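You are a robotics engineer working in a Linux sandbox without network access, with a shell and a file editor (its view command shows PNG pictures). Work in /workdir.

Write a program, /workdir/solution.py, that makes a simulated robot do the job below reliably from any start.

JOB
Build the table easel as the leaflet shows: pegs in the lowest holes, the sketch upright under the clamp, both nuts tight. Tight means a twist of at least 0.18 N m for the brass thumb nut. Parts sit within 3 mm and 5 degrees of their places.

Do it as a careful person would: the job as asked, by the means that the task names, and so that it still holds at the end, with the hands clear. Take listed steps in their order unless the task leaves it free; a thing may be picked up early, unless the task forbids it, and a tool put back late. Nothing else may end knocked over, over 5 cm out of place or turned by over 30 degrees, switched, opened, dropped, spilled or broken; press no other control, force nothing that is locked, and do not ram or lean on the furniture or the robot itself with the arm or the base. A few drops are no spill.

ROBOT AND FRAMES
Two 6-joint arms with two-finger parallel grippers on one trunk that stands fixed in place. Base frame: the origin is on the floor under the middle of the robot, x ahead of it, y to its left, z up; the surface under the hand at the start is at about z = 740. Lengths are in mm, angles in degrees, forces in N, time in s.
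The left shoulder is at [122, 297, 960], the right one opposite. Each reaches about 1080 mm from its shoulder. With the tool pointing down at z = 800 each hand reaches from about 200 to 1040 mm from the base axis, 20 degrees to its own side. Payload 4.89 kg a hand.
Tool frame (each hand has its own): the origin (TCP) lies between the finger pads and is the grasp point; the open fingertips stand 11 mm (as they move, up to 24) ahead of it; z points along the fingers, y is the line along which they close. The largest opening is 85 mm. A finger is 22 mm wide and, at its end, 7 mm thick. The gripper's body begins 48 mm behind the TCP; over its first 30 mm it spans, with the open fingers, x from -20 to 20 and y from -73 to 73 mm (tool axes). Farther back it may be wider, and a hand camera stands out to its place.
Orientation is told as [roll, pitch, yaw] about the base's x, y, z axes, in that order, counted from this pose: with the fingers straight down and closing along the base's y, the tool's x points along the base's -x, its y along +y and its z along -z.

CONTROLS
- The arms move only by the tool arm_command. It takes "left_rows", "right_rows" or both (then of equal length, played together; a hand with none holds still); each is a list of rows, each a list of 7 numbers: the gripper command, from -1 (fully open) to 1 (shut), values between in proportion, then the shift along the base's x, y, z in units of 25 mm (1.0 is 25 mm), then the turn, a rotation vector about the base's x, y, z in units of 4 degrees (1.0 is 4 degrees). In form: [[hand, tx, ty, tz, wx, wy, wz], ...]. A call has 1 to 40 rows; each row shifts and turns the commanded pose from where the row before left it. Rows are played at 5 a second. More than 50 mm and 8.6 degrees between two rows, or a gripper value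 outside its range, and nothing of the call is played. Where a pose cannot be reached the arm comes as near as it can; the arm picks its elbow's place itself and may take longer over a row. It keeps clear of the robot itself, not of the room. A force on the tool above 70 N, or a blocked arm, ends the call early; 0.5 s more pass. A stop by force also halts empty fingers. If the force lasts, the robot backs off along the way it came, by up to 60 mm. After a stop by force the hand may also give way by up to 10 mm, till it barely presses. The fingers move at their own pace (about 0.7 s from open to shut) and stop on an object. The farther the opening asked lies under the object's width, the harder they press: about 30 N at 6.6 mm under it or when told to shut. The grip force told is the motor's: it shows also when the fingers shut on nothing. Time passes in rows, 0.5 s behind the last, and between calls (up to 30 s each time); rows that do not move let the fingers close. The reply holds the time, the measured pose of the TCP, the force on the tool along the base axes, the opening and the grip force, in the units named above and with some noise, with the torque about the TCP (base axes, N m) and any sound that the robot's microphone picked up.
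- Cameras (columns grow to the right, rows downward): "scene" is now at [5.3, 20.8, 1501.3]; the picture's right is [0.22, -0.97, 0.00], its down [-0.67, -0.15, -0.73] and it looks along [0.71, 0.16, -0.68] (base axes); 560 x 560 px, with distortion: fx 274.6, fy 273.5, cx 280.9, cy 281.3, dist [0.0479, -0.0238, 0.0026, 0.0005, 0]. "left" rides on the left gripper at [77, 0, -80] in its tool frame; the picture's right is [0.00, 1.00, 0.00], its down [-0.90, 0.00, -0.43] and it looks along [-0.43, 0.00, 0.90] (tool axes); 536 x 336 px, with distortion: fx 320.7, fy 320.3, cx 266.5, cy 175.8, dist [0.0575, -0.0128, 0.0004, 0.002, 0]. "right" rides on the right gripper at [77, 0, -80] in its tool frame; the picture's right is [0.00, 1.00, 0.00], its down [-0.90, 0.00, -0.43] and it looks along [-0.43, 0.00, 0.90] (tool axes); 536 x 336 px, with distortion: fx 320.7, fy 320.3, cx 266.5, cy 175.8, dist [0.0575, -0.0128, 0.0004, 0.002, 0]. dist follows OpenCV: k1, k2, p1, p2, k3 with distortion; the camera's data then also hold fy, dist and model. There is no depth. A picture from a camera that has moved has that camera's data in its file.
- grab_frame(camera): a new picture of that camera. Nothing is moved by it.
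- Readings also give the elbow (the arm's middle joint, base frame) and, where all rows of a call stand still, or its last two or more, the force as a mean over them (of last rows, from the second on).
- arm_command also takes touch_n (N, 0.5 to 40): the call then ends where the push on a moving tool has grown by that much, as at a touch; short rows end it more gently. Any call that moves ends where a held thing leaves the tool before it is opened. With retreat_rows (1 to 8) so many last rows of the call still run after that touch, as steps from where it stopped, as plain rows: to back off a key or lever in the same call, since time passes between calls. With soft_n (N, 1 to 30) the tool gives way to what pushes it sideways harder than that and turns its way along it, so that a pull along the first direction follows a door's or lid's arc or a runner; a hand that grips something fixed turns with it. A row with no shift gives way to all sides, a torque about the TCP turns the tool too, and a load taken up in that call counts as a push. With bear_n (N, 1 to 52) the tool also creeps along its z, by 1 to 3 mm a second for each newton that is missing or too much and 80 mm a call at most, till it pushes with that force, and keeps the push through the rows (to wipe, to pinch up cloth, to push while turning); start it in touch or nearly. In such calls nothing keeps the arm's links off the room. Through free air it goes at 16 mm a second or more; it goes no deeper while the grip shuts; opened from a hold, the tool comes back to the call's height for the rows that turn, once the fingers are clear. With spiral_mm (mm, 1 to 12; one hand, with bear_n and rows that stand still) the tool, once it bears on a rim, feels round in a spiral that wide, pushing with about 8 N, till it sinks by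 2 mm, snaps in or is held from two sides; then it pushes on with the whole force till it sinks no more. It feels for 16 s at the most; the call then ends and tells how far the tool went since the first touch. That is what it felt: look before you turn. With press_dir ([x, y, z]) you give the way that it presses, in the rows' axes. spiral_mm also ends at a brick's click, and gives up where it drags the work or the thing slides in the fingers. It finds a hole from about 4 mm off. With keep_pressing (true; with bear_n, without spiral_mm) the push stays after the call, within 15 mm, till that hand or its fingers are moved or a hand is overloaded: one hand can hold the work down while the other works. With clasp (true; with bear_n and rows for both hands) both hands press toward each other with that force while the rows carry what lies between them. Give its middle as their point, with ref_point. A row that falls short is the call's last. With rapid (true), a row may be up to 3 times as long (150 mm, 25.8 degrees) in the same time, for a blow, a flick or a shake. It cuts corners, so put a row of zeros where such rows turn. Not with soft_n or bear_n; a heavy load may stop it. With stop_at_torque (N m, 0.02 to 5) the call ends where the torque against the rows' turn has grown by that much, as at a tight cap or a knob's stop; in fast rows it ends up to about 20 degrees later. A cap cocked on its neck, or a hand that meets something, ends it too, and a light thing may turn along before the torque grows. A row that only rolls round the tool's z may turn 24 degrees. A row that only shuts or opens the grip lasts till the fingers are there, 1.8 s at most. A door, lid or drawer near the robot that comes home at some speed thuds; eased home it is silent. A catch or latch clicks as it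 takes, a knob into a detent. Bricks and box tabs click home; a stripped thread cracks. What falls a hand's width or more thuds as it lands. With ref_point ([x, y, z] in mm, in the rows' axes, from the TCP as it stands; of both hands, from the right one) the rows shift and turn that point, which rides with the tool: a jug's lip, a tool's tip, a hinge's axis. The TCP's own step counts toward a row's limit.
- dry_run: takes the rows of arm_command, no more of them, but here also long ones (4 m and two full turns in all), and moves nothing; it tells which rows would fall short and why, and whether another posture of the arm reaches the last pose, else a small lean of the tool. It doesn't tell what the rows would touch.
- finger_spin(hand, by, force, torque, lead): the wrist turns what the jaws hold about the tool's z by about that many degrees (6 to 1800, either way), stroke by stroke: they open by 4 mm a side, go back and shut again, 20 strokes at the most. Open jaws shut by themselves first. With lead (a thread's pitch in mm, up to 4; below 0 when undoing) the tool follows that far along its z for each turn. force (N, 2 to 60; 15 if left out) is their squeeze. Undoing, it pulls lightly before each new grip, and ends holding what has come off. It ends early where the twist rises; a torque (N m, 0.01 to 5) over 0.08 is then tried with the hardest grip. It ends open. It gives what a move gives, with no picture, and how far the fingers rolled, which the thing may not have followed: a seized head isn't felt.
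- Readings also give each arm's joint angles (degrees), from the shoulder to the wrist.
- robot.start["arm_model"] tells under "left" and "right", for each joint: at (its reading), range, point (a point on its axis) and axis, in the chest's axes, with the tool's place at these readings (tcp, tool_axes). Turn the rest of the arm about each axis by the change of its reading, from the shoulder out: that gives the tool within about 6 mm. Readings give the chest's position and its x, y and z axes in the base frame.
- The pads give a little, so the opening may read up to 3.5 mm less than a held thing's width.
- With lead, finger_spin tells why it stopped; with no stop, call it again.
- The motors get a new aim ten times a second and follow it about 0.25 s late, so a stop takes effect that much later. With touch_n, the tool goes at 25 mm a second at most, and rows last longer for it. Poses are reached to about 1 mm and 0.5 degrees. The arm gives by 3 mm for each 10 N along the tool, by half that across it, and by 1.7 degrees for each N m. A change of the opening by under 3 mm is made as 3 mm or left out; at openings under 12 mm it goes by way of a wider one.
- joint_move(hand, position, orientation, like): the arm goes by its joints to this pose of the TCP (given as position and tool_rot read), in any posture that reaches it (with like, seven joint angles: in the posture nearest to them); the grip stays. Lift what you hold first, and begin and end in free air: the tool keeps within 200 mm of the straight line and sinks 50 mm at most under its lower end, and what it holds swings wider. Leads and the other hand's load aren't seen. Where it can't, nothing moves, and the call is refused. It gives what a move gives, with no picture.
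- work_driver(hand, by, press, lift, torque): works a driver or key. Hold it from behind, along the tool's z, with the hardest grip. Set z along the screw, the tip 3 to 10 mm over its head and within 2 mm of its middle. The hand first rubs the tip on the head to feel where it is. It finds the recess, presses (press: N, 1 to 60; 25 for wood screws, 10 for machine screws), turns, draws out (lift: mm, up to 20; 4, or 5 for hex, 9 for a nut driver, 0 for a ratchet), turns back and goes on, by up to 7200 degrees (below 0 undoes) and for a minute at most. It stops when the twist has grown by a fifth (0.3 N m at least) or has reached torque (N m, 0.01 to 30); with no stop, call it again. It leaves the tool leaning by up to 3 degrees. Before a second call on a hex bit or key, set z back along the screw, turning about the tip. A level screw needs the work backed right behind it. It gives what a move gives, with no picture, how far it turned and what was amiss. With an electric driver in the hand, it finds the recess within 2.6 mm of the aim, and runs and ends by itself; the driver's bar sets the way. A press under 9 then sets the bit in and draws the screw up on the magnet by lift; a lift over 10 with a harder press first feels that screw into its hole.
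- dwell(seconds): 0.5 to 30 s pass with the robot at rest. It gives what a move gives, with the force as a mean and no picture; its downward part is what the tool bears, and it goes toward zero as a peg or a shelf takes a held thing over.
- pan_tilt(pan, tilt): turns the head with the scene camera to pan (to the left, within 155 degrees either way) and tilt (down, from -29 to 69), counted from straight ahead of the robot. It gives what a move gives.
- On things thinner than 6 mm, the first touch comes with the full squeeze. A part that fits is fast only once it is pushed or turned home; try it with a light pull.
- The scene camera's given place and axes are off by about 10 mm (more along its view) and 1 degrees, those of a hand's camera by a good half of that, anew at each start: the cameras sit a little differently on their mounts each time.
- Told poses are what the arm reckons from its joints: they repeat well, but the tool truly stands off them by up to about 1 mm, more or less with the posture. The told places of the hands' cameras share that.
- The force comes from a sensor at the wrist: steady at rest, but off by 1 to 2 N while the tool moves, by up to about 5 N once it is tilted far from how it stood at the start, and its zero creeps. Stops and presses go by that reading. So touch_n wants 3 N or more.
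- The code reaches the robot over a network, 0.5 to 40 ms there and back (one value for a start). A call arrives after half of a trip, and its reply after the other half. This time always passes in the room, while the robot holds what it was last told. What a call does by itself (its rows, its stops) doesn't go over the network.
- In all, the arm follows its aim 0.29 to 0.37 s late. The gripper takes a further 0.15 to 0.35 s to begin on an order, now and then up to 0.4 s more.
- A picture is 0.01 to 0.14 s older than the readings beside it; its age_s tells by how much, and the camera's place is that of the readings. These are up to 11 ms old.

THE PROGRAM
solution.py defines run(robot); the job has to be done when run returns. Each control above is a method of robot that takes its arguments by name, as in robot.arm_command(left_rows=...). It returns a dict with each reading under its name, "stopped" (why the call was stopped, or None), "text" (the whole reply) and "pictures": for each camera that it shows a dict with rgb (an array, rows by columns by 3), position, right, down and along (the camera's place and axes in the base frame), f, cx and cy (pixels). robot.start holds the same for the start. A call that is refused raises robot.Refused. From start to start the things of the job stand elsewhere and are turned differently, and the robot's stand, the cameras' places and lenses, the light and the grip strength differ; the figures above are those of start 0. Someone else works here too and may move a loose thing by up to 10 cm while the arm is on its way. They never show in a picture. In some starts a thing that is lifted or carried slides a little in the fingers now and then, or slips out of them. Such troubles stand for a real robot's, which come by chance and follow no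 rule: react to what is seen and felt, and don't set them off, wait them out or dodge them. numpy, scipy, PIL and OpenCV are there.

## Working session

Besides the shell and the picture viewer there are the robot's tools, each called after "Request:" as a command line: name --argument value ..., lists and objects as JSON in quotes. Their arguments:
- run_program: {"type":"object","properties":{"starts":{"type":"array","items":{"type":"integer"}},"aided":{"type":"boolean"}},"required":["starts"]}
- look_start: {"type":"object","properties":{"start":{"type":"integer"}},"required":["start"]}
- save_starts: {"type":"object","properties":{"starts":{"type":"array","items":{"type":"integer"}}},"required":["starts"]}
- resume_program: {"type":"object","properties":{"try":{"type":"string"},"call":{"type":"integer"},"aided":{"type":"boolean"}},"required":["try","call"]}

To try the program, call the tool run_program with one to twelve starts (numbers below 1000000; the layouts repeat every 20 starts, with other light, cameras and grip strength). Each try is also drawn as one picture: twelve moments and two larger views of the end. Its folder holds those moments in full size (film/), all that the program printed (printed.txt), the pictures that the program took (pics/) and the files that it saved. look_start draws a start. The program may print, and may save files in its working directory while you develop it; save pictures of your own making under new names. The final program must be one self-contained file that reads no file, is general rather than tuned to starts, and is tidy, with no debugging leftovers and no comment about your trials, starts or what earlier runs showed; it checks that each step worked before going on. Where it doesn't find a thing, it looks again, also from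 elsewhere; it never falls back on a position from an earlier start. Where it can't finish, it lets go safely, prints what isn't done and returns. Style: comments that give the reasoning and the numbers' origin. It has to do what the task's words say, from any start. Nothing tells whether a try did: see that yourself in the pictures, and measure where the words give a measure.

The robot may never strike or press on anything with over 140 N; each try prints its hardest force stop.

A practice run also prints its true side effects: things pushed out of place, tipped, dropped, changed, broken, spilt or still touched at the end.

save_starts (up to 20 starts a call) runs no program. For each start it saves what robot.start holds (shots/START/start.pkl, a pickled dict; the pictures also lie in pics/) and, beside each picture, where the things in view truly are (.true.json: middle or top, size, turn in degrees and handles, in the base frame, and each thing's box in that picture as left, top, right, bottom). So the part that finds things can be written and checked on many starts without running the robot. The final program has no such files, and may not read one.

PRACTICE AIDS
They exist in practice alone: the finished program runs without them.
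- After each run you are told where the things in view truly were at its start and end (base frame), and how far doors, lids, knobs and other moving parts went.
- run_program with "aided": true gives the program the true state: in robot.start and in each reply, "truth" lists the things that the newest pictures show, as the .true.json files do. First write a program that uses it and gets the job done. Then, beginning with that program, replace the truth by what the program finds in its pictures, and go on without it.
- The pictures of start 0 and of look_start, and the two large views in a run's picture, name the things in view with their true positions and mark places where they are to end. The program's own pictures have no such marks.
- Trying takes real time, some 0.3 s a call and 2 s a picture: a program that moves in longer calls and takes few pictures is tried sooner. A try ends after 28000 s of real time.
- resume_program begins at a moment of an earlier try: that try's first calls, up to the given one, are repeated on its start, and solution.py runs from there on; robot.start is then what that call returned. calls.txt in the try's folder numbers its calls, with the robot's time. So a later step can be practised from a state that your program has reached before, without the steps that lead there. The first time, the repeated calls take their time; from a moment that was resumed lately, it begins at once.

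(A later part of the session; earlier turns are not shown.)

```bash
cd /workdir/dev && cat p5_arm.py p6_room.py
```

```text
# ---------------------------------------------------------------------------
# One arm: its kinematics, the room it takes, and its moves.
# ---------------------------------------------------------------------------
DOWN = np.diag([-1.0, 1.0, -1.0, 1.0])      # the tool at roll = pitch = yaw = 0
CAMERA = shift(77, 0, -80)                  # the hand camera's mount in the tool frame
CAMERA[:3, :3] = np.array([Y, unit((-0.903, 0, -0.43)), unit((-0.43, 0, 0.903))]).T


class Trouble(Exception):
    """A step did not work out; the text says how."""


def tip_reach(width):
    """How far the fingertips stand ahead of the TCP: 11 mm open, 24 mm nearly shut,
    swinging on 57 mm links in between."""
    return 24 - 57 + np.sqrt(57 ** 2 - (width / 2 - 6.3) ** 2)


def finger_boxes(width):
    """Pad, finger and knuckle on each side, as boxes in the tool frame."""
    tip, y = tip_reach(width), width / 2
    return [(shift(0, side * (y + dy), tip + dz), np.array(half)) for side in (-1, 1)
            for dy, dz, half in ((3.7, -19, (11, 3.7, 19)), (10, -22, (8, 4, 17)), (16, -53, (18, 16, 18)))]


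def pad_shape(width):
    """The edges of the finger pads' inner faces, short of their rounded corners."""
    s, tip = Shape(), tip_reach(width)
    for side in (-1, 1):
        y = side * (width / 2 + 0.1)
        for x in (-11, 11):
            s.edge((x, y, tip - 32), (x, y, tip - 4), -side * Y, step=1.5)
        s.edge((-8, y, tip + 0.2), (8, y, tip + 0.2), -side * Y, step=1.5)
        # The camera sees the finger's end where its rounded corner turns away.
        s.edge((11, y + side * 1.0, tip - 3), (11, y + side * 6.2, tip - 3), X, step=0.5)
    return s


@functools.lru_cache(maxsize=64)
def hand_balls(width):
    """The gripper as balls (x, y, z, radius) in the tool frame."""
    tip, y = tip_reach(width), width / 2
    balls = [(0, 0, -68, 22), (0, 0, -108, 40), (0, 0, -140, 42), (0, 0, -185, 42),   # body and flange
             (-42, 0, -88, 17), (-42, 0, -106, 17), (55, 0, -100, 10), (81, 0, -89, 20)]  # boxes, camera
    for side in (-1, 1):
        balls += [(x, side * (y + 3.5), tip - back, 3.5) for x in (-7.5, 0, 7.5) for back in (3.5, 12, 22)]
        balls += [(0, side * (y + 8), tip - 14, 7), (0, side * (y + 8), tip - 26, 8), (0, side * 25, -68, 21)]
        for x in (-7, 7):
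            balls += [(x, side * (y + 14), tip - 46, 12), (x, side * (38 + 0.28 * width), -50 - 0.1 * width, 12),
                      (x, side * (46 + 0.17 * width), -66 - 0.12 * width, 12)]
    return np.array(balls)


def between(A, B, step=25.0, angle=7.0, spin=0):
    """Poses from A (left out) to B: the TCP goes straight, the tool's axis swings the short
    way, and the tool rolls about that axis, by spin whole turns more than it must."""
    tilt = swing(A[:3, 2], B[:3, 2])
    roll = heading((inv(turn(tilt) @ A) @ B)[:3, 0]) + 360 * spin
    n = max(1, int(np.ceil(max(gap(A, B)[0] / step, np.linalg.norm([*tilt, roll]) / angle))))
    poses = []
    for t in np.arange(1, n + 1) / n:
        T = turn(tilt * t) @ A @ rz(roll * t)
        T[:3, 3] = (1 - t) * A[:3, 3] + t * B[:3, 3]
        poses.append(T)
    return poses


def angle_about(axis, a, b):
    a, b = a - axis * (a @ axis), b - axis * (b @ axis)
    return np.degrees(np.arctan2(axis @ np.cross(a, b), a @ b))


class Arm:
    def __init__(self, robot, side):
        self.robot, self.side = robot, side
        self.sign = 1 if side == "left" else -1
        model = robot.start["arm_model"][side]
        chest = shift(*robot.start["chest position"])
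        chest[:3, :3] = np.array(robot.start["chest axes"]).T
        used = [0, 1, 3, 4, 5, 6]       # the model's third joint is a fixed dummy
        self.at = np.array(model["at"])[used]
        self.range = np.array(model["range"], float)[used]
        self.range[2, 0] += 10          # near a straight elbow, the model's 6 mm of doubt matter
        self.points = apply(chest, np.array(model["point"])[used])
        self.axes = unit(np.array(model["axis"])[used] @ chest[:3, :3].T)
        self.tool = shift(*model["tcp"])
        self.tool[:3, :3] = np.array(model["tool_axes"]).T
        self.tool = chest @ self.tool
        self.mount = CAMERA             # the camera's pose in the tool frame, until it is measured
        self.teal = None                # the tints of the table top in this camera
        self.opening = 85.0             # as asked for
        self.rest = shift(470, 460 * self.sign, 1160) @ DOWN    # where it waits, clear of the work
        self.load = self.hold = None    # the thing in the fingers, and how it was taken
        self.gripped = None             # its pose in the tool frame, going by the grip alone
        self.lost = False               # whether it has slipped out
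        self.way_out = None             # in close quarters: the pose to back straight out to
        self.read(robot.start)
        self.aim = self.pose

    def read(self, reply):
        self.reply = reply
        heard(self)  #DEV
        self.pose = Rotation.from_euler("xyz", reply[self.side + "_tool_rot"], degrees=True).as_rotvec(degrees=True)
        self.pose = shift(*reply[self.side + "_position"]) @ turn(self.pose) @ DOWN
        self.force = np.array(reply.get(self.side + "_mean force", reply[self.side + "_contact_force"]), float)
        self.torque = np.array(reply[self.side + "_ft_torque"], float)
        self.width = float(reply[self.side + "_width"])
        self.squeeze = float(reply[self.side + "_gripper_force"])
        return reply

    def posture(self, T):
        """Joint angles for a tool pose, with the elbow and wrist bent as at the start, and
        the points along the arm; None where the pose is out of reach."""
        up, lift, _, _, cross, roll = self.axes
        p = self.points
        wrist0 = p[5] + roll * ((p[4] - p[5]) @ roll)       # where the last two axes meet
        wrist = apply(T @ inv(self.tool), wrist0)
        offset, out = (wrist0 - p[0]) @ lift, (wrist - p[0])[:2]
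        if np.linalg.norm(out) < abs(offset) + 80:
            return None
        pan = (heading(out) + np.degrees(np.arccos(offset / np.linalg.norm(out))) - heading(lift)) * up[2]
        swivel = shift(*p[0]) @ turn(up * pan) @ shift(*-p[0])
        T, wrist = inv(swivel) @ T, apply(inv(swivel), wrist)
        z0, z = self.tool[:3, 2], T[:3, 2]
        if abs(z @ lift) > 0.94:        # within 20 degrees of the wrist's singular pose
            return None
        pitch = angle_about(lift, np.cross(lift, z0), np.cross(lift, z))
        tilt = turn(lift * pitch)
        bend = angle_about(cross, z0, tilt[:3, :3].T @ z)
        spin = angle_about(roll, self.tool[:3, 0], (tilt @ turn(cross * bend))[:3, :3].T @ T[:3, 0])
        fore_end = wrist + apply(tilt, p[3] - wrist0)
        upper, fore, span = (v - lift * (v @ lift) for v in (p[2] - p[1], p[3] - p[2], fore_end - p[1]))
        a, b, c = (np.linalg.norm(v) for v in (upper, fore, span))
        if not abs(a - b) < c < a + b:
            return None
        elbow = np.degrees(np.arccos((c * c - a * a - b * b) / (2 * a * b))) - angle_about(lift, upper, fore)
        shoulder = angle_about(lift, upper + apply(turn(lift * elbow), fore), span)
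        change = np.array([pan, shoulder, elbow, (pitch - shoulder - elbow) * (self.axes[3] @ lift), bend, spin])
        middle = self.range.mean(1)
        q = middle + wrap(self.at + change - middle)
        knee = p[1] + apply(turn(lift * shoulder), p[2] - p[1])
        chain = [knee + lift * ((p[3] - p[2]) @ lift), fore_end, wrist + apply(tilt, p[4] - wrist0), wrist]
        return q, apply(swivel, chain)

    def tool_at(self, q):
        T = self.tool
        for point, axis, angle in zip(self.points[::-1], self.axes[::-1], (q - self.at)[::-1]):
            T = shift(*point) @ turn(axis * angle) @ shift(*-point) @ T
        return T

    def slack(self, q):
        """Degrees left to the nearest joint stop."""
        return min((q - self.range[:, 0]).min(), (self.range[:, 1] - q).min())

    def allows(self, q, spare):
        """Whether the joints are so many degrees off their stops, and the elbow and wrist
        are not folded so far that the arm may meet its own hand."""
        return self.slack(q) >= spare and q[2] < 154 and q[4] < 145

    def balls(self, T, width, chain):
        """Hand, wrist and forearm as balls in the base frame. The forearm's end is 64 mm in
        radius and the wrist's links 46 mm; each gets the model's 6 mm of doubt on top."""
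        hand = hand_balls(width)
        links = [np.c_[np.linspace(a, b, len(radii)), radii]
                 for a, b, radii in zip(chain, chain[1:], ([70] * 10, (70, 64, 52, 52), (52, 52, 52)))]
        return np.vstack([np.c_[apply(T, hand[:, :3]), hand[:, 3]]] + links)

    def rows(self, poses):
        rows, last = [], self.aim
        for T in poses:
            rows.append([1 - self.opening / 42.5, *(T[:3, 3] - last[:3, 3]) / 25, *rotvec_of(T @ inv(last)) / 4])
            last = T
        return [[float(v) for v in row] for row in rows]

    def play(self, poses, **options):
        """Run through the poses; returns why the arm stopped early, or None."""
        for i in range(0, len(poses), 40):
            chunk = poses[i:i + 40]
            reply = self.read(self.robot.arm_command(**{self.side + "_rows": self.rows(chunk)}, **options))
            self.aim = chunk[-1]
            # A push bends the arm by up to 0.3 mm a newton; any more is a shortfall.
            off, askew = gap(self.aim, self.pose)
            short = off > 6 + 0.35 * np.linalg.norm(self.force) or askew > 4
            if reply["stopped"] or short or "bear_n" in options:
                self.aim = self.pose
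            if self.load and "left the tool" in str(reply["stopped"]):
                self.lost = True
                raise Trouble("the %s has slipped out of the fingers" % self.load.kind)
            if reply["stopped"] or (short and "bear_n" not in options):
                return reply["stopped"] or "the arm fell short"
        return None

    def line(self, T, step=25.0, rest=0, **options):
        """Go straight to T, then stand for some rows, which gives a mean force."""
        return self.play(between(self.aim, T, step) + [T] * rest, **options)

    def settle(self, T):
        """Go to T and take out the millimetre by which the arm stops off its aim."""
        aim = T
        for _ in range(4):
            stopped = self.line(aim, 5, rest=1)
            miss = T[:3, 3] - self.pose[:3, 3]
            if stopped or not 0.3 < np.linalg.norm(miss) < 3:
                break
            aim = moved(aim, miss)
        return stopped

    def back_out(self):
        if self.way_out is not None:
            self.line(self.way_out, 12)
            self.way_out = None

    def jaws(self, opening):
        self.opening = float(np.clip(opening, 0, 85))
        self.play([self.aim] * 3)

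    def look(self):
        return keep(View(self.robot.grab_frame(camera=self.side)["pictures"][self.side], self))  #DEV
        return View(self.robot.grab_frame(camera=self.side)["pictures"][self.side], self)


# ---------------------------------------------------------------------------
# What stands where, and ways for an arm between those things.
# ---------------------------------------------------------------------------
class Thing:
    def __init__(self, kind, pose, shape=None):
        self.kind, self.pose = kind, pose
        self.shape = shape or SHAPES[kind]
        self.held = None        # its pose in the tool frame while it is carried
        self.place = None       # its pose in the base's frame once it is built in
        self.turned = 0         # of a nut: how far it is screwed on, in degrees

    def solids(self):
        return placed(self.shape, self.pose)

    def hull(self):
        """Points on its solids' edges, in its own frame, at most 15 mm apart."""
        points = []
        for pose, half in self.shape.solids:
            grid = [np.linspace(-h, h, 2 + int(h / 7.5)) for h in half]
            cloud = np.array(list(itertools.product(*grid)))
            points.append(apply(pose, cloud[(np.abs(cloud) > half - 1e-6).sum(1) >= 2]))
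        return np.vstack(points)

    def outline(self):
        return np.vstack([corners(*solid) for solid in self.solids()])

    def middle(self):
        return (self.outline().min(0) + self.outline().max(0)) / 2

    def footprint(self, border=0):
        centre, size, angle = cv2.minAreaRect(self.outline()[:, :2].astype(np.float32))
        return centre, (size[0] + 2 * border, size[1] + 2 * border), angle


class Obstacles:
    """Boxes, balls and the table top, for measuring how near an arm comes to them."""

    def __init__(self, solids, balls, table):
        solids = solids + [(shift(0, 0, table - 100), np.array([2000.0, 2000.0, 100.0]))]
        back = np.array([inv(pose) for pose, _ in solids])
        self.axes, self.origins = back[:, :3, :3].reshape(-1, 3).T, back[:, :3, 3].ravel()
        self.half = np.ravel([half for _, half in solids])
        self.balls = np.reshape(balls, (-1, 4))

    def gaps(self, balls):
        out = (np.abs(balls[:, :3] @ self.axes + self.origins) - self.half).reshape(len(balls), -1, 3)
        to_boxes = np.sqrt((np.maximum(out, 0) ** 2).sum(2).min(1))
        to_balls = (cdist(balls[:, :3], self.balls[:, :3]) - self.balls[:, 3]).min(1, initial=np.inf)
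        return np.minimum(to_boxes, to_balls) - balls[:, 3]


def detour(arm, start, goal, free):
    """The poses of a winding way, or None. From both ends, trees of free steps of the joints
    grow towards random postures and towards each other, until they meet."""
    ends = [arm.posture(T)[0] for T in (start, goal)]
    trees, chance = [[[q]] for q in ends], np.random.default_rng(0)
    levers = np.array([16, 16, 10, 5, 5, 5])    # the most that a degree of each joint moves the hand, in mm

    def grow(tree, target):
        way = min(tree, key=lambda way: np.abs(way[-1] - target) @ levers)
        for q in np.linspace(way[-1], target, 2 + int(np.abs(way[-1] - target) @ levers / 32)):
            if not free(arm.tool_at(q)):
                break
            way = way + [q]
            tree.append(way)
        return way

    for first in (0, 1) * 200:
        one = grow(trees[first], chance.uniform(np.min(ends, 0) - 40, np.max(ends, 0) + 40))
        two = grow(trees[1 - first], one[-1])
        if np.allclose(one[-1], two[-1]):
            return [arm.tool_at(q) for q in (two + one[::-1] if first else one + two[::-1])] + [goal]
    return None


class Room:
    def __init__(self, robot):
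        self.arms = [Arm(robot, "left"), Arm(robot, "right")]
        self.table = 740.0      # as the task tells it, until the cameras have measured it
        self.top = None         # the table top's outline
        self.things = []

    def other(self, arm):
        return self.arms[arm is self.arms[0]]

    def solids(self, but=()):
        """The boxes of all things; those in a hand are first moved to where it is now."""
        for arm in self.arms:
            if arm.load:
                arm.load.pose = arm.pose @ arm.load.held
        return [s for t in self.things if t not in but for s in t.solids()]

    def obstacles(self, arm, but=(), other_at=None):
        """All that is in an arm's way, with the other arm where it is, or at the given poses."""
        other, balls = self.other(arm), []
        for pose in other_at or [other.pose]:
            posture = other.posture(pose)
            if posture:     # with 6 mm for the doubt in the arms' model
                balls += [b + [0, 0, 0, 6] for b in other.balls(pose, other.width, posture[1]) if b[3] > 7.5]
        return Obstacles(self.solids([arm.load, *but]), balls, self.table)

    def clearances(self, arm, poses, obstacles, width=None, load=None, close=False):
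        """Yields the clearance at each pose; -inf where the arm cannot follow.
        load: points that ride along, in the tool frame. close: the fingertips are meant to
        come near and their place is well known, so their clearance counts four times."""
        last = None
        for T in poses:
            posture = arm.posture(T)
            # Grips are planned 2 degrees farther from the stops than ways, which must still
            # reach them when the load sits a little off. A jump of 60 degrees between
            # neighbouring poses means a way across a stop.
            if posture is None or not arm.allows(posture[0], 3 if close else 1) \
                    or (last is not None and np.abs(posture[0] - last).max() > 60):
                yield -np.inf
                return
            last = posture[0]
            # Empty fingers take up to 1.5 s, or 300 mm of the way, to come to a new opening.
            settled = arm.load is None and np.linalg.norm((T - arm.aim)[:3, 3]) > 300
            balls = arm.balls(T, max(arm.opening, 0 if settled else arm.width) if width is None else width, posture[1])
            if load is not None:
                balls = np.vstack([balls, np.c_[apply(T, load), np.zeros(len(load))]])
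            yield (obstacles.gaps(balls) * np.where(close & (balls[:, 3] < 9), 4, 1)).min()

    def room_along(self, *way, enough=-np.inf, **options):
        """The least of the clearances, or the first that is not enough."""
        least = np.inf
        for room in self.clearances(*way, **options):
            least = min(least, room)
            if least < enough:
                break
        return least

    def route(self, arm, goal, start=None):
        """Poses that lead to the goal clear of everything: straight if that is free, else
        lifted, else by way of the open air in front of the arm's shoulder, else by a detour."""
        start = arm.aim if start is None else start
        obstacles = self.obstacles(arm)
        load = None if arm.load is None else apply(arm.load.held, arm.load.hull())
        ends = [self.room_along(arm, [T], obstacles, load=load) for T in (start, goal)]
        if ends[1] <= 0:
            return None
        if ends[0] == -np.inf:      # screwing or backing off may leave a joint at its stop
            nearby = (moved(start @ rz(roll), (-back, 0, 0)) for back in (0, 12, 25, 40) for roll in (0, -8, 8))
            clear = next((T for T in nearby if self.room_along(arm, [T], obstacles, load=load) > 0), None)
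            poses = None if clear is None else self.route(arm, goal, clear)
            return poses and between(start, clear) + poses

        def raised(T):
            return [T, T @ shift(0, 0, -70)] + [moved(T, (0, 0, dz)) for dz in (60, 130, 210, 300) if T[2, 3] + dz < self.table + 520]

        hubs = [None]
        for x, y, z in ((520, 250, 400), (520, 0, 420), (480, 380, 250), (650, 250, 480), (400, 200, 300)):
            for T in (start, goal, DOWN):
                hubs.append(T.copy())
                hubs[-1][:3, 3] = x, arm.sign * y, self.table + z
        ways = [[T for T in (start, a, hub, b, goal) if T is not None]
                for a in raised(start) for b in raised(goal) for hub in hubs]
        ways.sort(key=lambda w: np.linalg.norm(np.diff([T[:3, 3] for T in w], axis=0), axis=1).sum() + 150 * len(w))
        legs = {}

        def need(T, margin, gain):
            """25 mm is kept in the open. At an end and straight above it, nearly what the end
            itself has will do; any way aside has to gain room as it goes."""
            return min(margin, *(room - 2 + gain * np.hypot(*(T - end)[:2, 3]) for end, room in zip((start, goal), ends)))

        def leg(A, B, *rule):
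            key = A.tobytes(), B.tobytes(), rule
            if key not in legs:
                legs[key] = [] if np.allclose(A, B) else None
                for spin in (0, 1, -1) if legs[key] is None else ():
                    poses = [A] + between(A, B, 20, 6, spin)
                    if all(room >= need(T, *rule) for T, room in zip(poses, self.clearances(arm, poses, obstacles, load=load))):
                        legs[key] = between(A, B, 40, 8, spin)
                        break
            return legs[key]

        for rule in ((25, 0.25), (10, 0.05)):
            log("  route", rule) if rule[0] < 25 else 0  #DEV
            for way in ways:
                poses = []
                for A, B in zip(way, way[1:]):
                    part = leg(A, B, *rule)
                    if part is None:
                        break
                    poses += part + part[-1:]       # a row's rest keeps the corner from being cut
                else:
                    return poses or [goal]
        log("  route detour")  #DEV
        # The trunk reaches to x = 200, and the hand keeps well ahead of it.
        return detour(arm, start, goal, lambda T: T[0, 3] > 350 and self.room_along(arm, [T], obstacles, load=load) >= need(T, 20, 0.1))

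    def guard_allows(self, arm, poses, busy):
        """Whether the robot's own guard, which keeps the arms wider apart than their shapes
        need, lets one arm go through the poses and then the other through the busy ones."""
        other = self.other(arm)
        poses = [moved(poses[0], (0, 150 * arm.sign, 150))] + poses
        reply = arm.robot.dry_run(**{arm.side + "_rows": arm.rows(poses + poses[-1:] * len(busy)),
                                     other.side + "_rows": other.rows([other.aim] * len(poses) + busy)})
        log("  guard", reply["text"][:150])  #DEV
        return not any(key.endswith("would fall short") for key in reply)

    def travel(self, arm, goal):
        poses = self.route(arm, goal)
        if poses is None:
            raise Trouble("no free way for the %s arm" % arm.side)
        stopped = arm.play(poses)
        if stopped:
            raise Trouble("the %s arm stopped on its way: %s" % (arm.side, stopped))
        # A stop or a press leaves the robot's own aim unknown by some mm. In free air the
        # pose shows it again, to the 1 mm and 0.5 degrees within which poses are reached.
        off, askew = gap(arm.aim, arm.pose)
        log("  arrived", off, askew)  #DEV
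        if off > 1.2 or askew > 0.5:
            arm.aim = arm.pose
```

```bash
cd /workdir/dev && cat p7_sight.py
```

```text
# ---------------------------------------------------------------------------
# Finding things: by colour in a plan of the table, then exactly by their edges.
# ---------------------------------------------------------------------------
TEAL, GREY, WOOD, DARK, BRASS, FOUND, UNKNOWN = range(7)
# How far a resting thing's pose may be off, in mm and degrees. From afar, its height is better
# taken from what it lies on; close up, the arm's own error of up to 1 mm shows in it.
FROM_AFAR = (10, 10, 1e-3, 1e-3, 1e-3, 5)
CLOSE_UP = (10, 10, 0.7, 1e-3, 1e-3, 5)

# Kind: colour, the heights it may lie at, and the ways it can rest. The first of each is
# how the kit is laid out; the others count once the thing has fallen or is missed.
# Big things come first, as what they cover is left out of the search for the next.
LOOKS = {
    "base": (WOOD, [0], [shift()]),
    "leaflet": (GREY, [0], [shift()]),
    "canvas": (GREY, [8, 0], [shift(), rx(90), rx(-90)]),
    "block": (DARK, [0], [shift()]),
    "ledge": (WOOD, [0], [shift(), rx(173), rx(90), rx(-90), ry(90), ry(-90)]),
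    "clamp": (WOOD, [0], [shift(), FLIP, rx(90), rx(-90), ry(90), ry(-90)]),
    "upright": (WOOD, [0], [ry(90) @ rz(90), ry(90)]),
    "rail": (WOOD, [0], [shift(), rx(90), ry(90)]),
    "cup": (GREY, [0], [shift(), FLIP, ry(86.3)]),
    "nut": (BRASS, [20, 0], [shift(), FLIP, ry(90)]),
    "washer": (BRASS, [28, 20, 0], [shift()]),
    "peg": (DARK, [0, 20], [shift(), ry(90)]),
}


def colours(view):
    """Each pixel's colour class. Against the table top, the first two tints are about
    (0.32, 0) for white and steel, (0.52, -0.33) for beech, (0.56, -0.22) for walnut and
    (0.58, -0.8) for brass; beech is lighter than the table and walnut darker."""
    red, blue, light = np.moveaxis(view.tints() - view.arm.teal, 2, 0)
    bare = np.hypot(red, blue) < 0.1
    light = light - (np.median(light[bare]) if bare.mean() > 0.03 else 0)     # the exposure follows the view
    # Where red is overexposed, the other two tints have to tell what is not table.
    red = np.where((view.rgb[..., 0] > 250) & ((blue < -0.15) | (light > 0.25)), np.maximum(red, 0.4), red)
    warm = (red > 0.2) & (blue < -0.22 * red)
    return np.select([view.blind, warm & (blue < -0.55), warm & (light > -0.15), warm, red > 0.18],
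                     [UNKNOWN, BRASS, WOOD, DARK, GREY], TEAL).astype(np.uint8)


def share(traces):
    """The share of the edge points that have a step within a pixel."""
    return sum(t.worth[np.abs(t.miss) < 1].sum() for t in traces) / (sum(t.worth.sum() for t in traces) + 3)


def fit(views, things, pivot, sigma, screens=(), reaches=(8, 4, 2.5)):
    """The move, along and about the pivot's axes, that lays the things on their edges
    together, and the share of the edges that are then met."""
    def move(x):
        return pivot @ twist(x) @ inv(pivot)

    pairs = list(itertools.product(views, things))
    x, traces = adjust([(v, t.shape, [*screens, *(s for o in things if o is not t for s in o.solids())]) for v, t in pairs],
                       lambda x: [inv(v.pose) @ move(x) @ t.pose for v, t in pairs], sigma, reaches)
    return move(x), share(traces)


def sketch_seen(views, pose):
    """From -1 to 1: whether the canvas's front shows the yellow lemons over the blue band.
    Its edges look the same from all sides, so this tells its front and its top."""
    votes = []
    for view in views:
        if unit(apply(inv(pose), view.pose[:3, 3]))[1] < -0.2:
            blue = view.tints()[..., 1] - view.arm.teal[1]
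            for xs, z, low, high in (((-35, -20, 15, 30), 52, -9, -0.4), ((-80, -70, 70, 80), 9, 0.15, 9)):
                uv = view.project(apply(pose, [(x, -8, z) for x in xs]))
                votes += [low < blue[int(v), int(u)] < high for u, v in uv[view.shows(uv)]]
    return (2 * sum(votes) - len(votes)) / (len(votes) + 2)


def figure(kind, rest):
    """A resting thing from above: its pose under the middle of its biggest solid's top,
    and that top's length, width and height."""
    if kind == "leaflet":       # it slopes, so only the strip along its foot is at one height
        return shift(0, -20, 0), 425, 40, 10
    solids = placed(SHAPES[kind], rest)
    floor = min(corners(*s)[:, 2].min() for s in solids)
    points = corners(*max(solids, key=lambda s: round(np.prod(s[1]))))
    length, width = np.ptp(points[:, :2], axis=0)
    if kind in ROUND and abs(rest[2, 2]) > 0.9:     # from the inscribed square to one of equal area
        length = width = 1.26 * width
    return moved(rest, [*-points[:, :2].mean(0), -floor]), length, width, points[:, 2].max() - floor


def distinct(found, apart):
    """Of rows (score, place, ...), best first, those that lie apart from all better ones."""
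    kept = []
    for row in sorted(found, key=lambda row: -row[0]):
        if all(np.hypot(*(row[1] - other[1])[:2, 3]) > apart for other in kept):
            kept.append(row)
    return kept


def locate(views, kind, places, screens):
    """How a fallen thing lies over one of the places on the table: the share of its edges met,
    and its pose. It may lean on something, but needs 0.08 more of its edges to be believed so."""
    def trial(place, rest, leaning):
        under = figure(kind, rest)[0]
        sigma = (10, 10, 6, 12, 12, 12) if leaning else (10, 10, 0.7, 1e-3, 1e-3, 12)
        move, edges = fit(views, [Thing(kind, place @ under)], place, sigma, screens, (14, 8, 4, 2.5))
        pose = move @ place @ under
        middle = Thing(kind, pose).middle()
        buried = hidden(middle[None], middle + Z, screens)[0]
        sketch = sketch_seen(views, pose) if kind == "canvas" else 0
        return edges - 0.08 * leaning - buried + 0.2 * sketch, pose, move @ place, rest

    _, heights, rests = LOOKS[kind]
    found = [trial(place @ shift(0, 0, lift) @ rz(yaw), rest, False)
             for place, lift, rest in itertools.product(places, {0, 20, *heights}, rests)
             for yaw in range(0, 360, 180 if kind not in ROUND else 360 if abs(rest[2, 2]) > 0.9 else 30)]
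    found.sort(key=lambda row: -row[0])
    tilts = [shift()] + [turn(sign * np.array(v)) for sign in (-1, 1) for v in ((16, 0, 0), (0, 6, 0), (0, 14, 0))]
    found += [trial(level, tilt @ rest, True) for _, _, level, rest in found[:4] for tilt in tilts]
    return max(found, key=lambda row: row[0])[:2]


class Plan:
    """The table from above, pieced together from several views."""
    CELL = 2.0
    XS, YS = np.arange(300, 1260, CELL), np.arange(-760, 840, CELL)

    def __init__(self, views, table):
        self.views, self.table = views, table
        self.labels = [colours(v) for v in views]
        # The table top is the hull of the biggest teal patch; all beside it is left out.
        patches, n = ndimage.label(ndimage.binary_opening(self.layer({TEAL: 1}, 0) > 0.5, iterations=3))
        if not n:
            raise Trouble("the table is not in view")
        cells = np.argwhere(patches == 1 + np.bincount(patches.ravel())[1:].argmax())
        self.top = cv2.convexHull(cells.astype(np.int32))[:, 0] * self.CELL + [self.XS[0], self.YS[0]]
        for view, label in zip(views, self.labels):
            hits = view.at_height(np.indices(label.shape[::-1]).T, table)
            label[(inset(self.top, hits[:, :2]) < 0).reshape(label.shape)] = UNKNOWN

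    def layer(self, worth, height):
        """For each cell at that height, the mean worth of the colours that the views show;
        those worth None are left out."""
        worth = np.array([worth.get(colour, 0) for colour in range(UNKNOWN)] + [None], np.float32)
        coarse = [axis.reshape(-1, 8).mean(1) for axis in (self.XS, self.YS)]
        grid = np.stack(np.meshgrid(*coarse, self.table + height, indexing="ij"), -1).reshape(-1, 3)
        votes, seen = 0.0, 0.0
        for view, label in zip(self.views, self.labels):
            uv = view.project(grid).astype(np.float32).reshape(len(coarse[0]), -1, 2)
            cells = cv2.remap(label, cv2.resize(uv, (len(self.YS), len(self.XS))), None, cv2.INTER_NEAREST,
                              borderValue=UNKNOWN)
            votes, seen = votes + np.nan_to_num(worth)[cells], seen + np.isfinite(worth)[cells]
        return (votes / (seen + 0.2)).astype(np.float32)

    def search(self, colour, length, width, height):
        """Up to four places where a patch of that colour and size stands out from a 6 mm band
        round it, each with a score that is 1 for a full patch on the bare table."""
        # What is found already may hide a thing, but for brass it is rather the ground under
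        # it. Where brass mirrors the lamp, it is as pale as beech.
        others = {FOUND: -0.5, DARK: -0.5, WOOD: 0.25} if colour == BRASS else {FOUND: None}
        layer = self.layer({**others, TEAL: -0.5, colour: 0.5}, height)
        space = min(2 + 0.1 * width, 8)
        sizes = [tuple(int((s + 2 * g) / self.CELL) | 1 for s in (width, length)) for g in (0, space, space + 6)]
        areas = np.prod(sizes, axis=1).astype(np.float32)
        side = int(np.hypot(*layer.shape))
        peaks = []
        for yaw in np.arange(0, 180, 4) if length > 1.3 * width else [0]:
            M = cv2.getRotationMatrix2D((layer.shape[1] / 2, layer.shape[0] / 2), -yaw, 1)
            M[:, 2] += (side - np.array(layer.shape[::-1])) / 2
            turned = cv2.warpAffine(layer, M, (side, side))
            inner, middle, outer = (cv2.boxFilter(turned, -1, s, normalize=False) for s in sizes)
            scores = inner / areas[0] - (outer - middle) / (areas[2] - areas[1])
            for _ in range(4):
                _, score, _, at = cv2.minMaxLoc(scores)
                cv2.circle(scores, at, sizes[1][0], -1, -1)
                j, i = cv2.invertAffineTransform(M) @ [*at, 1]
                peaks.append((score, shift(self.XS[0] + i * self.CELL, self.YS[0] + j * self.CELL, self.table) @ rz(yaw)))
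        least = max(0.12, 0.75 * max(score for score, _ in peaks))
        return distinct([peak for peak in peaks if peak[0] > least], 0.5 * length)[:4]

    def candidates(self, kind, anywhere):
        """Likely poses of a thing: the patch's score and place, and the pose under it."""
        colour, heights, rests = LOOKS[kind]
        for lift, rest in itertools.product(*([heights, rests] if anywhere else [heights[:1], rests[:1]])):
            under, length, width, height = figure(kind, rest)
            for score, place in self.search(colour, length, width, lift + height):
                for yaw in (0, 180) if length > 1.3 * width else [0]:
                    yield score, place @ rz(yaw) @ shift(0, 0, lift), under

    def find(self, kind, screens, anywhere=False):
        """Where a thing may be, best first: a merit from 0 to 1, the place, and its pose there."""
        found = []
        for score, place, under in self.candidates(kind, anywhere):
            move, edges = fit(self.views, [Thing(kind, place @ under)], place, FROM_AFAR, screens)
            place = move @ place
            sketch = sketch_seen(self.views, place @ under) if kind == "canvas" else 0
            found.append((np.sqrt(score * edges) + 0.2 * sketch, place, place @ under))
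        return distinct(found, 40)

    def brass(self, pose):
        """How much of a 12 mm square, 6 mm over the pose, shows brass."""
        i, j = ((pose[:2, 3] - [self.XS[0], self.YS[0]]) / self.CELL).astype(int)
        return self.layer({BRASS: 1, FOUND: None}, pose[2, 3] + 6 - self.table)[i - 3:i + 4, j - 3:j + 4].mean()

    def strike_out(self, thing):
        """Leave out of further searches what a found thing covers, but for what lies on the
        block or on the front of the base."""
        for view, label in zip(self.views, self.labels):
            own = view.covered(thing.solids(), 3)
            if thing.kind == "block":
                own &= label == DARK
            if thing.kind == "base":
                own &= (label == WOOD) | ~view.covered([(thing.pose @ shift(0, -36, PLATE), (116, 40, 1))], 0)
            label[own] = FOUND


def inset(polygon, points):
    """How far each point lies inside a convex polygon that runs anticlockwise."""
    inward = unit(np.roll(polygon, -1, 0) - polygon)[:, ::-1] * [-1, 1]
    return (points @ inward.T - (polygon * inward).sum(1)).min(1)


def calibrate(arm, views, base, screens=()):
    """Measure the camera's mount and the base's pose together from views of the base, and
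    in a second round also from the finger pads, which tie the camera to the TCP. Each view
    may be off by the arm's own error: 0.5 mm and 0.1 degrees. Returns the base's pose and
    the share of its edges that were met."""
    pads = [(copy.copy(v), pad_shape(v.width), ()) for v in views]
    for view, _, _ in pads:
        view.blind = np.zeros_like(view.blind)

    def base_at(x):
        return base @ shift(*x[6:9]) @ rz(x[9])

    def poses(x):
        camera = arm.mount @ twist(x[:6])
        return [inv(v.tool @ twist(slip) @ camera) @ base_at(x)
                for v, slip in zip(views, x[10:].reshape(-1, 6))] + [inv(camera)] * len(pads)

    def by_pads(mount):
        x, traces = adjust(pads, lambda x: [inv(moved(mount, x))] * len(pads), [3, 3, 3], (6, 3, 2.5))
        return share(traces), moved(mount, x)

    sigma = [5, 5, 8, 0.8, 0.8, 0.8, 10, 10, 1.5, 3] + [0.5, 0.5, 0.5, 0.1, 0.1, 0.1] * len(views)
    for more, reaches in (([], (20, 14, 8, 4, 2.5)), (pads, (5, 2.5, 2.5))):
        if more:    # a pad has parallel edges 1 mm apart, so its fit starts from several sides
            starts = [moved(arm.mount, step) for step in itertools.product((-2, 2), (0,), (-3, 0, 3))]
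            arm.mount = max(map(by_pads, starts), key=lambda found: found[0])[1]
            for view in views:
                view.hang()
        x, traces = adjust([(v, SHAPES["base"], screens) for v in views] + more, poses, sigma, reaches)
        base, arm.mount = base_at(x), arm.mount @ twist(x[:6])
        for view in views:
            view.hang()
    log("  pads", share(traces[len(views):]))  #DEV
    return base, share(traces[:len(views)])
```

```bash
cd /workdir/dev && cat p8_hands.py
```

```text
# ---------------------------------------------------------------------------
# Taking things and setting them down.
# ---------------------------------------------------------------------------
HOVER = 55.0        # the hand stops this high over a grip, where its camera sees the thing
ENOUGH, AMPLE = 4.0, 14.0       # clearances: the least that is taken, and the most that counts


class Grip:
    """The tool's pose in a thing's frame.

    The fingers come down the floor's z and close along its y; their lowest corner ends at
    its origin. lean tips the hand about the closing line, above 0 with the camera up. cant
    tips it sideways, which gains 4 mm of reach a degree, but may leave the thing askew
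    between the pads. cost says how much less the grip is liked, in mm of clearance.
    A grip that skims goes on down until the fingers touch what the thing lies on.
    """

    def __init__(self, floor, width, lean, cant, cost, skims=False):
        lean_lift, cant_lift = np.abs(np.sin(np.radians([lean, cant]))) * [11, width / 2 + 12]
        tips = floor @ shift(0, 0, lean_lift + cant_lift)
        hand = DOWN @ ry(lean) @ shift(0, 0, -tip_reach(width))
        self.tool, self.entry = tips @ hand, tips @ rx(cant) @ hand
        self.width, self.cost, self.skims = width, cost, skims
        self.builds = cost < 10 and not cant    # the others only serve to lay a thing elsewhere


def all_round(step):
    return [rz(a) for a in range(0, 360, step)]


@functools.lru_cache(maxsize=None)
def grips(kind):
    """The fingertips stay 1.5 mm over what a thing lies on."""
    def plain(floor, width, cost=0, cants=(0, -8, 8), leans=(0, -18, 18, -35, 35)):
        return [(floor @ way, width, lean, cant, cost + abs(lean) / 8 + abs(cant) / 2)
                for way in all_round(180) for lean in leans for cant in cants]

    def along_post(z, half):
        return shift(0, half - 1.5, z) @ rx(90) @ rz(90)

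    def aslant(z, width, angle, aside, depth):
        """At an angle to a round thing's axis, so that it can be given a quarter turn."""
        return [(shift(0, 0, z) @ ry(side * angle) @ shift(side * aside, 0, -depth), width, 0, 0, 10) for side in (-1, 1)]

    def by_end(length, y, z, roll, width):
        """At 45 degrees on the end of a board that lies rolled so, to stand it on the other."""
        return [(shift(side * (length / 2 - 14), y, z) @ rx(-roll) @ rz(90 - 90 * side * np.sign(lean)), width, lean, 0, 10)
                for side in (-1, 1) for lean in (-45, 45)]

    table = {
        "base": plain(SOCKETS @ shift(0, 0, -29), 38, cants=[0]),
        # The hand leans towards the stud, so that it is above the foot when the upright
        # stands, and the camera sees the foot. The less it leans, the lower it must hold.
        "upright": [(rz(a) @ along_post(z, half), width, lean, 0, cost)
                    for a, half, width in ((0, 8, 22), (90, 11, 16))
                    for z, lean, cost in ((96, 52, 0), (82, 40, 1), (70, 28, 3))]
        + plain(along_post(120, 8), 22, 10) + plain(rz(90) @ along_post(120, 11), 16, 10),
        # Leaning, the hand is above the peg's axis at the hole, with the camera looking down on it.
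        "peg": [(shift(6, 0, 23), 13.8, -22, 0, 0), (shift(5, 0, 22), 13.8, -40, 0, 3),
                (shift(0, 0, 24), 13.8, 0, 0, 10), (shift(-5, 0, 22), 13.8, 40, 0, 10)]
        # One that lies is taken by its head, or beside a wall by its two ends.
        + [(shift(5.6, 0, 29) @ ry(-90), 13.8, 50, 0, 4)] + plain(shift(5.4, 0, 32) @ ry(-90), 13.8, 10, [0])
        + [(shift(5.4, y, 24) @ ry(-90) @ rz(a), 47.7, lean, 0, 14)
           for y, lean in ((-6, 0), (6, 0), (0, -25), (0, 25)) for a in (-90, 90)],
        # The hand cannot pass between the uprights, so it holds the ledge outside them.
        "ledge": [(shift(86 * side, -9, 1.5) @ rz(90 - 90 * side * np.sign(lean)), 50, lean, 0, cost)
                  for side in (-1, 1) for lean, cost in ((48, 0), (58, 2), (-38, 4))] + plain(shift(0, -9, 1.5), 50, 10)
        + by_end(200, -9, 13, 180, 50) + by_end(200, -6, 6, 90, 12) + by_end(200, -12, 8.7, -90, 17.4),
        "canvas": plain(shift(0, 0, CANVAS[2] - 35), CANVAS[1], cants=[0]),
        "clamp": plain(shift(0, -9, -3.5), 50) + by_end(164, -9, -3.5, 0, 50)
        + by_end(164, -9, 10.5, 180, 50) + by_end(164, -6, 3.3, 90, 17.4) + by_end(164, -12, 3.3, -90, 17.4),
        "rail": plain(shift(0, 0, 1.5), 24) + by_end(170, 0, 1.5, 0, 24) + by_end(170, -9, 6, 90, 12),
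        # The fingers pass the washer on both sides of its ridge. Leaning, the pads take it
        # near their lower corners. On a flat top only the very corners get down to it.
        "washer": [(shift(0, 0, -3), 21, 0, 0, 0), (shift(-5, 0, -4), 21, 22, 0, 2), (shift(5, 0, -4), 21, -22, 0, 3),
                   (shift(-5.8, 0, 1.3), 21, 58, 0, 9, True)],
        # A nut that has rolled up to a wall is taken by its faces.
        "nut": [(shift(0, 0, 2), 26.5, 0, 0, 0), (shift(0, 0, 2), 26.5, 25, 0, 10)]
        + aslant(9.75, 26.5, 45, 0, 4) + aslant(9.75, 26.5, 135, 8, 2.5) + plain(shift(8, 0, 9.75) @ ry(-90), 26.5, 10, [0], (0, -20, 20))
        + [(shift(10, 0, 7.5) @ ry(-90) @ rz(a), 15, lean, 0, 14) for a in (-90, 90) for lean in (0, -15, 15)],
        "cup": [(shift(0, 0, 16), 47, lean, 0, abs(lean) / 3) for lean in (0, -15, 15)]
        + [grip for angle in (45, 68, 90, 112, 135) for grip in aslant(28, 47, angle, 0, 10)],
    }
    return [Grip(way @ floor, *rest) for floor, *rest in table[kind] for way in likenesses(kind)]


def likenesses(kind):
    """The turns after which a thing is as before."""
    return all_round(15 if kind == "washer" else 30 if kind in ROUND else 180 if kind in ("upright", "rail") else 360)


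def level(thing):
    """The thing's pose, turned level on the side that is lowest now."""
    ups = [(rest @ way)[2, :3] for rest in LOOKS[thing.kind][2] for way in likenesses(thing.kind)]
    return turn(swing(thing.pose[:3, :3] @ max(ups, key=lambda up: up @ thing.pose[2, :3]), Z)) @ thing.pose


def quarter_turns(kind, pose):
    """The rests that bring an overturned part nearer to upright. A round one goes by way
    of its side, and a board by way of an end, as a finger would otherwise get under it."""
    if kind not in ("nut", "cup", "ledge", "clamp", "rail") or pose[2, 2] > 0.7:
        return []
    if pose[2, 2] < -0.5 or (kind not in ROUND and abs(pose[2, 0]) < 0.7):
        return [ry(90) @ way for way in (likenesses(kind) if kind in ROUND else all_round(180))]
    return [shift()]


Hold = collections.namedtuple("Hold", "merit arm grip opening place source", defaults=[None] * 3)


class Hands(Room):
    def __init__(self, robot):
        super().__init__(robot)
        self.latest = None      # the kind of thing that a hand last went for
        self.tried = []         # the tool's poses in all grips so far; one that comes up again has failed

    def park(self, arm):
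        if gap(arm.aim, arm.rest)[0] > 20:
            self.travel(arm, arm.rest)

    def loose(self, kind=None):
        return [t for t in self.things if t.place is None and t.kind in ([kind] if kind else MOVABLE)]

    def holds(self, thing, pose, among=None, but=(), setting=False):
        """The ways to take a thing that rests at the pose, or for setting it down there, best
        first; among: only these ways. Wide fingers forgive more, narrow ones fit in gaps."""
        found, there = [], Thing(thing.kind, pose)
        if not setting and any(lies_on(t, there) for t in self.loose() if t is not thing and t not in but):
            return []
        # Fingers that are still round a thing after setting it down would take it along.
        least = there.outline()[:, 2].max() + 28 - HOVER if setting else 0
        for arm in self.arms:
            obstacles = self.obstacles(arm, [thing, *but], [self.other(arm).rest])
            choice = [Hold(-g.cost, arm, g) for g in grips(thing.kind)] if among is None else among
            for hold in (h for h in choice if h.arm is arm):
                poses = [moved(pose @ (hold.grip.tool if setting else hold.grip.entry), (0, 0, dz)) for dz in (0, 25, HOVER)]
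                if poses[0][2, 2] > -0.4 or poses[0][2, 3] < least:
                    continue
                failures = sum(sum(gap(poses[0], T)) < 15 for T in self.tried if not setting)
                if failures > 1 or self.room_along(arm, poses[:1], obstacles, hold.grip.width, close=True) < ENOUGH:
                    continue
                options = []
                for spare, cost in [(9, 0)] if hold.grip.skims else [(22, 0), (14, 2), (9, 5)]:
                    width = hold.grip.width + spare
                    room = self.room_along(arm, poses, obstacles, width, close=True, enough=ENOUGH)
                    if room >= ENOUGH:
                        options.append((min(room, AMPLE) - cost + self.ease(arm, poses[2]), width))
                    if room == -np.inf or room >= AMPLE:
                        break
                if options:
                    merit, width = max(options)
                    merit += hold.merit - AMPLE - 4 * failures
                    found.append(hold._replace(merit=merit, opening=min(width, hold.opening or 85)))
        return sorted(found, key=lambda hold: -hold.merit)

    @staticmethod
    def ease(arm, T):
        """0 for a pose well inside the joints' ranges and on the arm's own side, else less."""
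        return min(arm.slack(arm.posture(T)[0]) - 30, 0) / 6 + min(arm.sign * T[1, 3], 0) / 100

    def free_spots(self, thing, keep_off=(), rests=None):
        """Poses in which the thing could be set down, as it lies or in the given rests, with
        25 mm of bare table round it; those in easy reach and near to it come first."""
        here = thing.middle()
        rests = [figure(thing.kind, rest)[0] for rest in rests or [level(thing)]]
        taken = [t.footprint() for t in self.things if t is not thing] + list(keep_off)
        grid = sorted(itertools.product(range(420, 860, 30), range(-540, 570, 30)),
                      key=lambda p: abs(p[0] - 600) + 0.3 * abs(abs(p[1]) - 250) + 0.3 * np.hypot(*(p - here[:2])))
        border = 90 if thing.kind in ROUND and abs(rests[0][2, 2]) < 0.5 else 10    # on its side, it may roll
        offered = collections.defaultdict(list)     # a spot next to one that was no use is no use either
        for (x, y), yaw in itertools.product(grid, (0, 180, 90, -90, 45, -45, 135, -135)):
            if all(np.hypot(x - u, y - v) > 80 for u, v in offered[yaw]):
                spots = [shift(x, y, self.table) @ rz(yaw) @ rest for rest in rests]
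                patch = Thing(thing.kind, spots[0]).footprint(25)
                if inset(self.top, cv2.boxPoints(patch)).min() > border and not any(overlap(patch, t) for t in taken):
                    offered[yaw].append((x, y))
                    yield from spots

    def shift_to(self, thing, spots, wanted=None):
        """Move a thing to the first of the spots that a hand can take it to, and where
        wanted(pose) holds. A round one that is turned over may drop its last 4 mm."""
        first = self.holds(thing, thing.pose)
        for spot in itertools.islice(spots if first else (), 400):
            drop = 4 * (thing.kind in ROUND and spot[2, :3] @ thing.pose[2, :3] < 0.7)
            holds = self.holds(thing, moved(spot, (0, 0, drop)), first, setting=True)
            if holds and (wanted is None or wanted(spot)):
                self.take(thing, holds[0])
                if not self.set_down(holds[0].arm, spot):
                    raise Trouble("the %s met something on the way down" % thing.kind)
                return True
        return False

    def sight(self, arm, thing):
        """Find a resting thing exactly in a new picture. A search far round its outline finds
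        one that has shifted, but may catch on what the cup mirrors; so a near one is made too."""
        view = arm.look()
        move, edges = max((fit([view], [thing], shift(*thing.middle()), CLOSE_UP, self.solids([thing]), reaches)
                           for reaches in ((14, 8, 4, 2.5), (4, 2.5))), key=lambda found: found[1])
        log("sight", thing.kind, untwist(inv(shift(*thing.middle())) @ move @ shift(*thing.middle())), edges)  #DEV
        shot("sight_" + thing.kind, view, [Thing(thing.kind, move @ thing.pose)], self.solids([thing]))  #DEV
        if edges < 0.5:
            raise Trouble("the %s is not where it was" % thing.kind)
        thing.pose = move @ thing.pose

    def take(self, thing, hold):
        arm, grip, self.latest = hold.arm, hold.grip, thing.kind
        log("take", thing.kind, arm.side, "merit %.1f cost %.1f opening %d" % (hold.merit, grip.cost, hold.opening))  #DEV
        self.tried.append(thing.pose @ grip.entry)
        self.park(self.other(arm))
        arm.opening = hold.opening
        self.travel(arm, moved(thing.pose @ grip.entry, (0, 0, HOVER)))
        self.sight(arm, thing)
        target = thing.pose @ grip.entry
        arm.way_out = moved(target, (0, 0, HOVER))
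        arm.play(between(arm.aim, moved(target, (0, 0, HOVER - 5))) + between(arm.way_out, target, 5)[1:], touch_n=5)
        if grip.skims and not arm.reply["stopped"]:
            arm.line(moved(target, (0, 0, -5)), 0.5, touch_n=3)
        log("  down", untwist(inv(target) @ arm.pose), arm.force, arm.reply["stopped"], extra(arm))  #DEV
        off = untwist(inv(target) @ arm.pose)
        if np.linalg.norm(off[:3]) > 3.5 + 3 * grip.skims:
            raise Trouble("the fingers met something on the way down to the " + thing.kind)
        # The full squeeze would shoot a washer out from between the pads' corners.
        arm.jaws(grip.width - 3 if grip.skims else 0)
        log("  shut", untwist(inv(target) @ arm.pose), arm.width, arm.squeeze, arm.force)  #DEV
        if not -3.5 < arm.width - grip.width < (0.8 if grip.builds else 2.5) or arm.squeeze < 8:
            arm.jaws(hold.opening)
            raise Trouble("the fingers did not close on the " + thing.kind)
        # The pads centre and square the thing; only a miss in their own plane remains.
        arm.gripped = thing.held = inv(grip.tool @ twist(off * [1, 0, 1, 0, 1, 0]))
        arm.load, arm.hold = thing, hold._replace(source=thing.pose)
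        if arm.line(arm.way_out, 12):
            raise Trouble("the %s did not come up" % thing.kind)
        arm.way_out = None

    def in_hand(self, arm, view):
        """Measure how the load lies between the pads, and return the share of its edges met.
        The camera sees the pads' plane edge-on, so it tells the load's tilt to 2 degrees only
        and its depth to 1.5 mm. The grip tells more, as the load rested level at a known
        height, unless the picture shows that it has slid."""
        thing = arm.load
        if arm.width < arm.hold.grip.width - 3.5 or arm.squeeze < 3:
            arm.lost = True
            raise Trouble("the %s has slipped out of the fingers" % thing.kind)
        screens = self.solids([thing])
        up = (arm.gripped @ inv(arm.hold.source))[:3, 2]
        pads = arm.pose @ shift(0, 0, 12) @ ry(np.degrees(np.arctan2(up[0], up[2])))
        gripped = arm.pose @ arm.gripped

        def trial(sigma, x=0, z=0, tilt=0):
            pose = pads @ shift(x, 0, z) @ ry(tilt) @ inv(pads) @ gripped
            move, edges = fit([view], [Thing(thing.kind, pose)], pads, sigma, screens, (12, 6, 3, 2.5))
            return edges, move @ pose

        def likelihood(found):
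            """A long slide or a tilt needs more proof than a short one, and one against gravity most."""
            move = found[1] @ inv(gripped)
            slide = apply(move, pads[:3, 3]) - pads[:3, 3]
            return found[0] - 0.005 * np.linalg.norm(slide) - 0.01 * gap(shift(), move)[1] \
                - 0.02 * max(min(slide[2], slide @ pads[:3, 2]), 0)

        edges, pose = trial((1.5, 0.3, 0.25, 0.1, 0.08, 0.2))
        log("  in hand", untwist(inv(pads) @ pose @ inv(gripped) @ pads), edges)  #DEV
        if edges < 0.8:
            starts = [(x, 0) for x in (-12, -6, 6, 12)] + [(0, z) for z in (-18, -12, -6, 0, 6)]
            found = [trial((3, 0.3, 3, 0.2, 0.1, 0.2), *start) for start in starts]
            # A peg and an upright point away from the camera, and the canvas shows one edge only.
            if thing.kind not in ("peg", "upright", "canvas"):
                found += [trial((3, 0.3, 3, 0.2, 3.7, 0.2), 0, z, tilt) for z in (-12, -6, 0) for tilt in (-8, 0, 8)]
            slid = max(found, key=likelihood)
            log("  loose", untwist(inv(pads) @ slid[1] @ inv(gripped) @ pads)[[0, 2, 4]], slid[0], likelihood(slid))  #DEV
            if likelihood(slid) > max(edges + 0.12, 0.42):
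                log("  SLID")  #DEV
                edges, pose = slid
                arm.gripped = inv(arm.pose) @ pose
        thing.held = inv(arm.pose) @ pose
        return edges

    def let_go(self, arm, way_out, spare=12):
        arm.jaws(arm.hold.grip.width + spare)
        self.solids()
        arm.load.held = None
        arm.load, arm.way_out = None, way_out
        arm.back_out()

    def set_down(self, arm, spot, doubt=False):
        """Lower the load until it touches; returns False, with the load still held, if that
        is too high. Where it is in doubt or not seen, it may hang up to 25 mm lower."""
        thing = arm.load
        self.travel(arm, moved(spot @ inv(thing.held), (0, 0, HOVER - 15)))
        early = 25 if self.in_hand(arm, arm.look()) < 0.3 or doubt else 6
        heights = [*range(32, early, -4), *range(early, -7, -1)]
        target = spot @ inv(thing.held)
        arm.way_out = moved(target, (0, 0, HOVER))
        arm.play(between(arm.aim, moved(target, (0, 0, 36)), 8) + [moved(target, (0, 0, dz)) for dz in heights], touch_n=4)
        log("  set down", arm.pose[:3, 3] - target[:3, 3], arm.force, arm.reply["stopped"])  #DEV
        if arm.pose[2, 3] > target[2, 3] + early:
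            arm.back_out()
            return False
        self.let_go(arm, arm.way_out)
        thing.pose = spot
        return True


def overlap(a, b):
    return cv2.rotatedRectangleIntersection(a, b)[0] > 0


def lies_on(upper, lower):
    """Whether a part has fallen onto another. The thinnest boards' middles are then 12 mm apart."""
    return upper.kind in LIGHT and upper.middle()[2] > lower.middle()[2] + 6 and overlap(upper.footprint(-3), lower.footprint())
```

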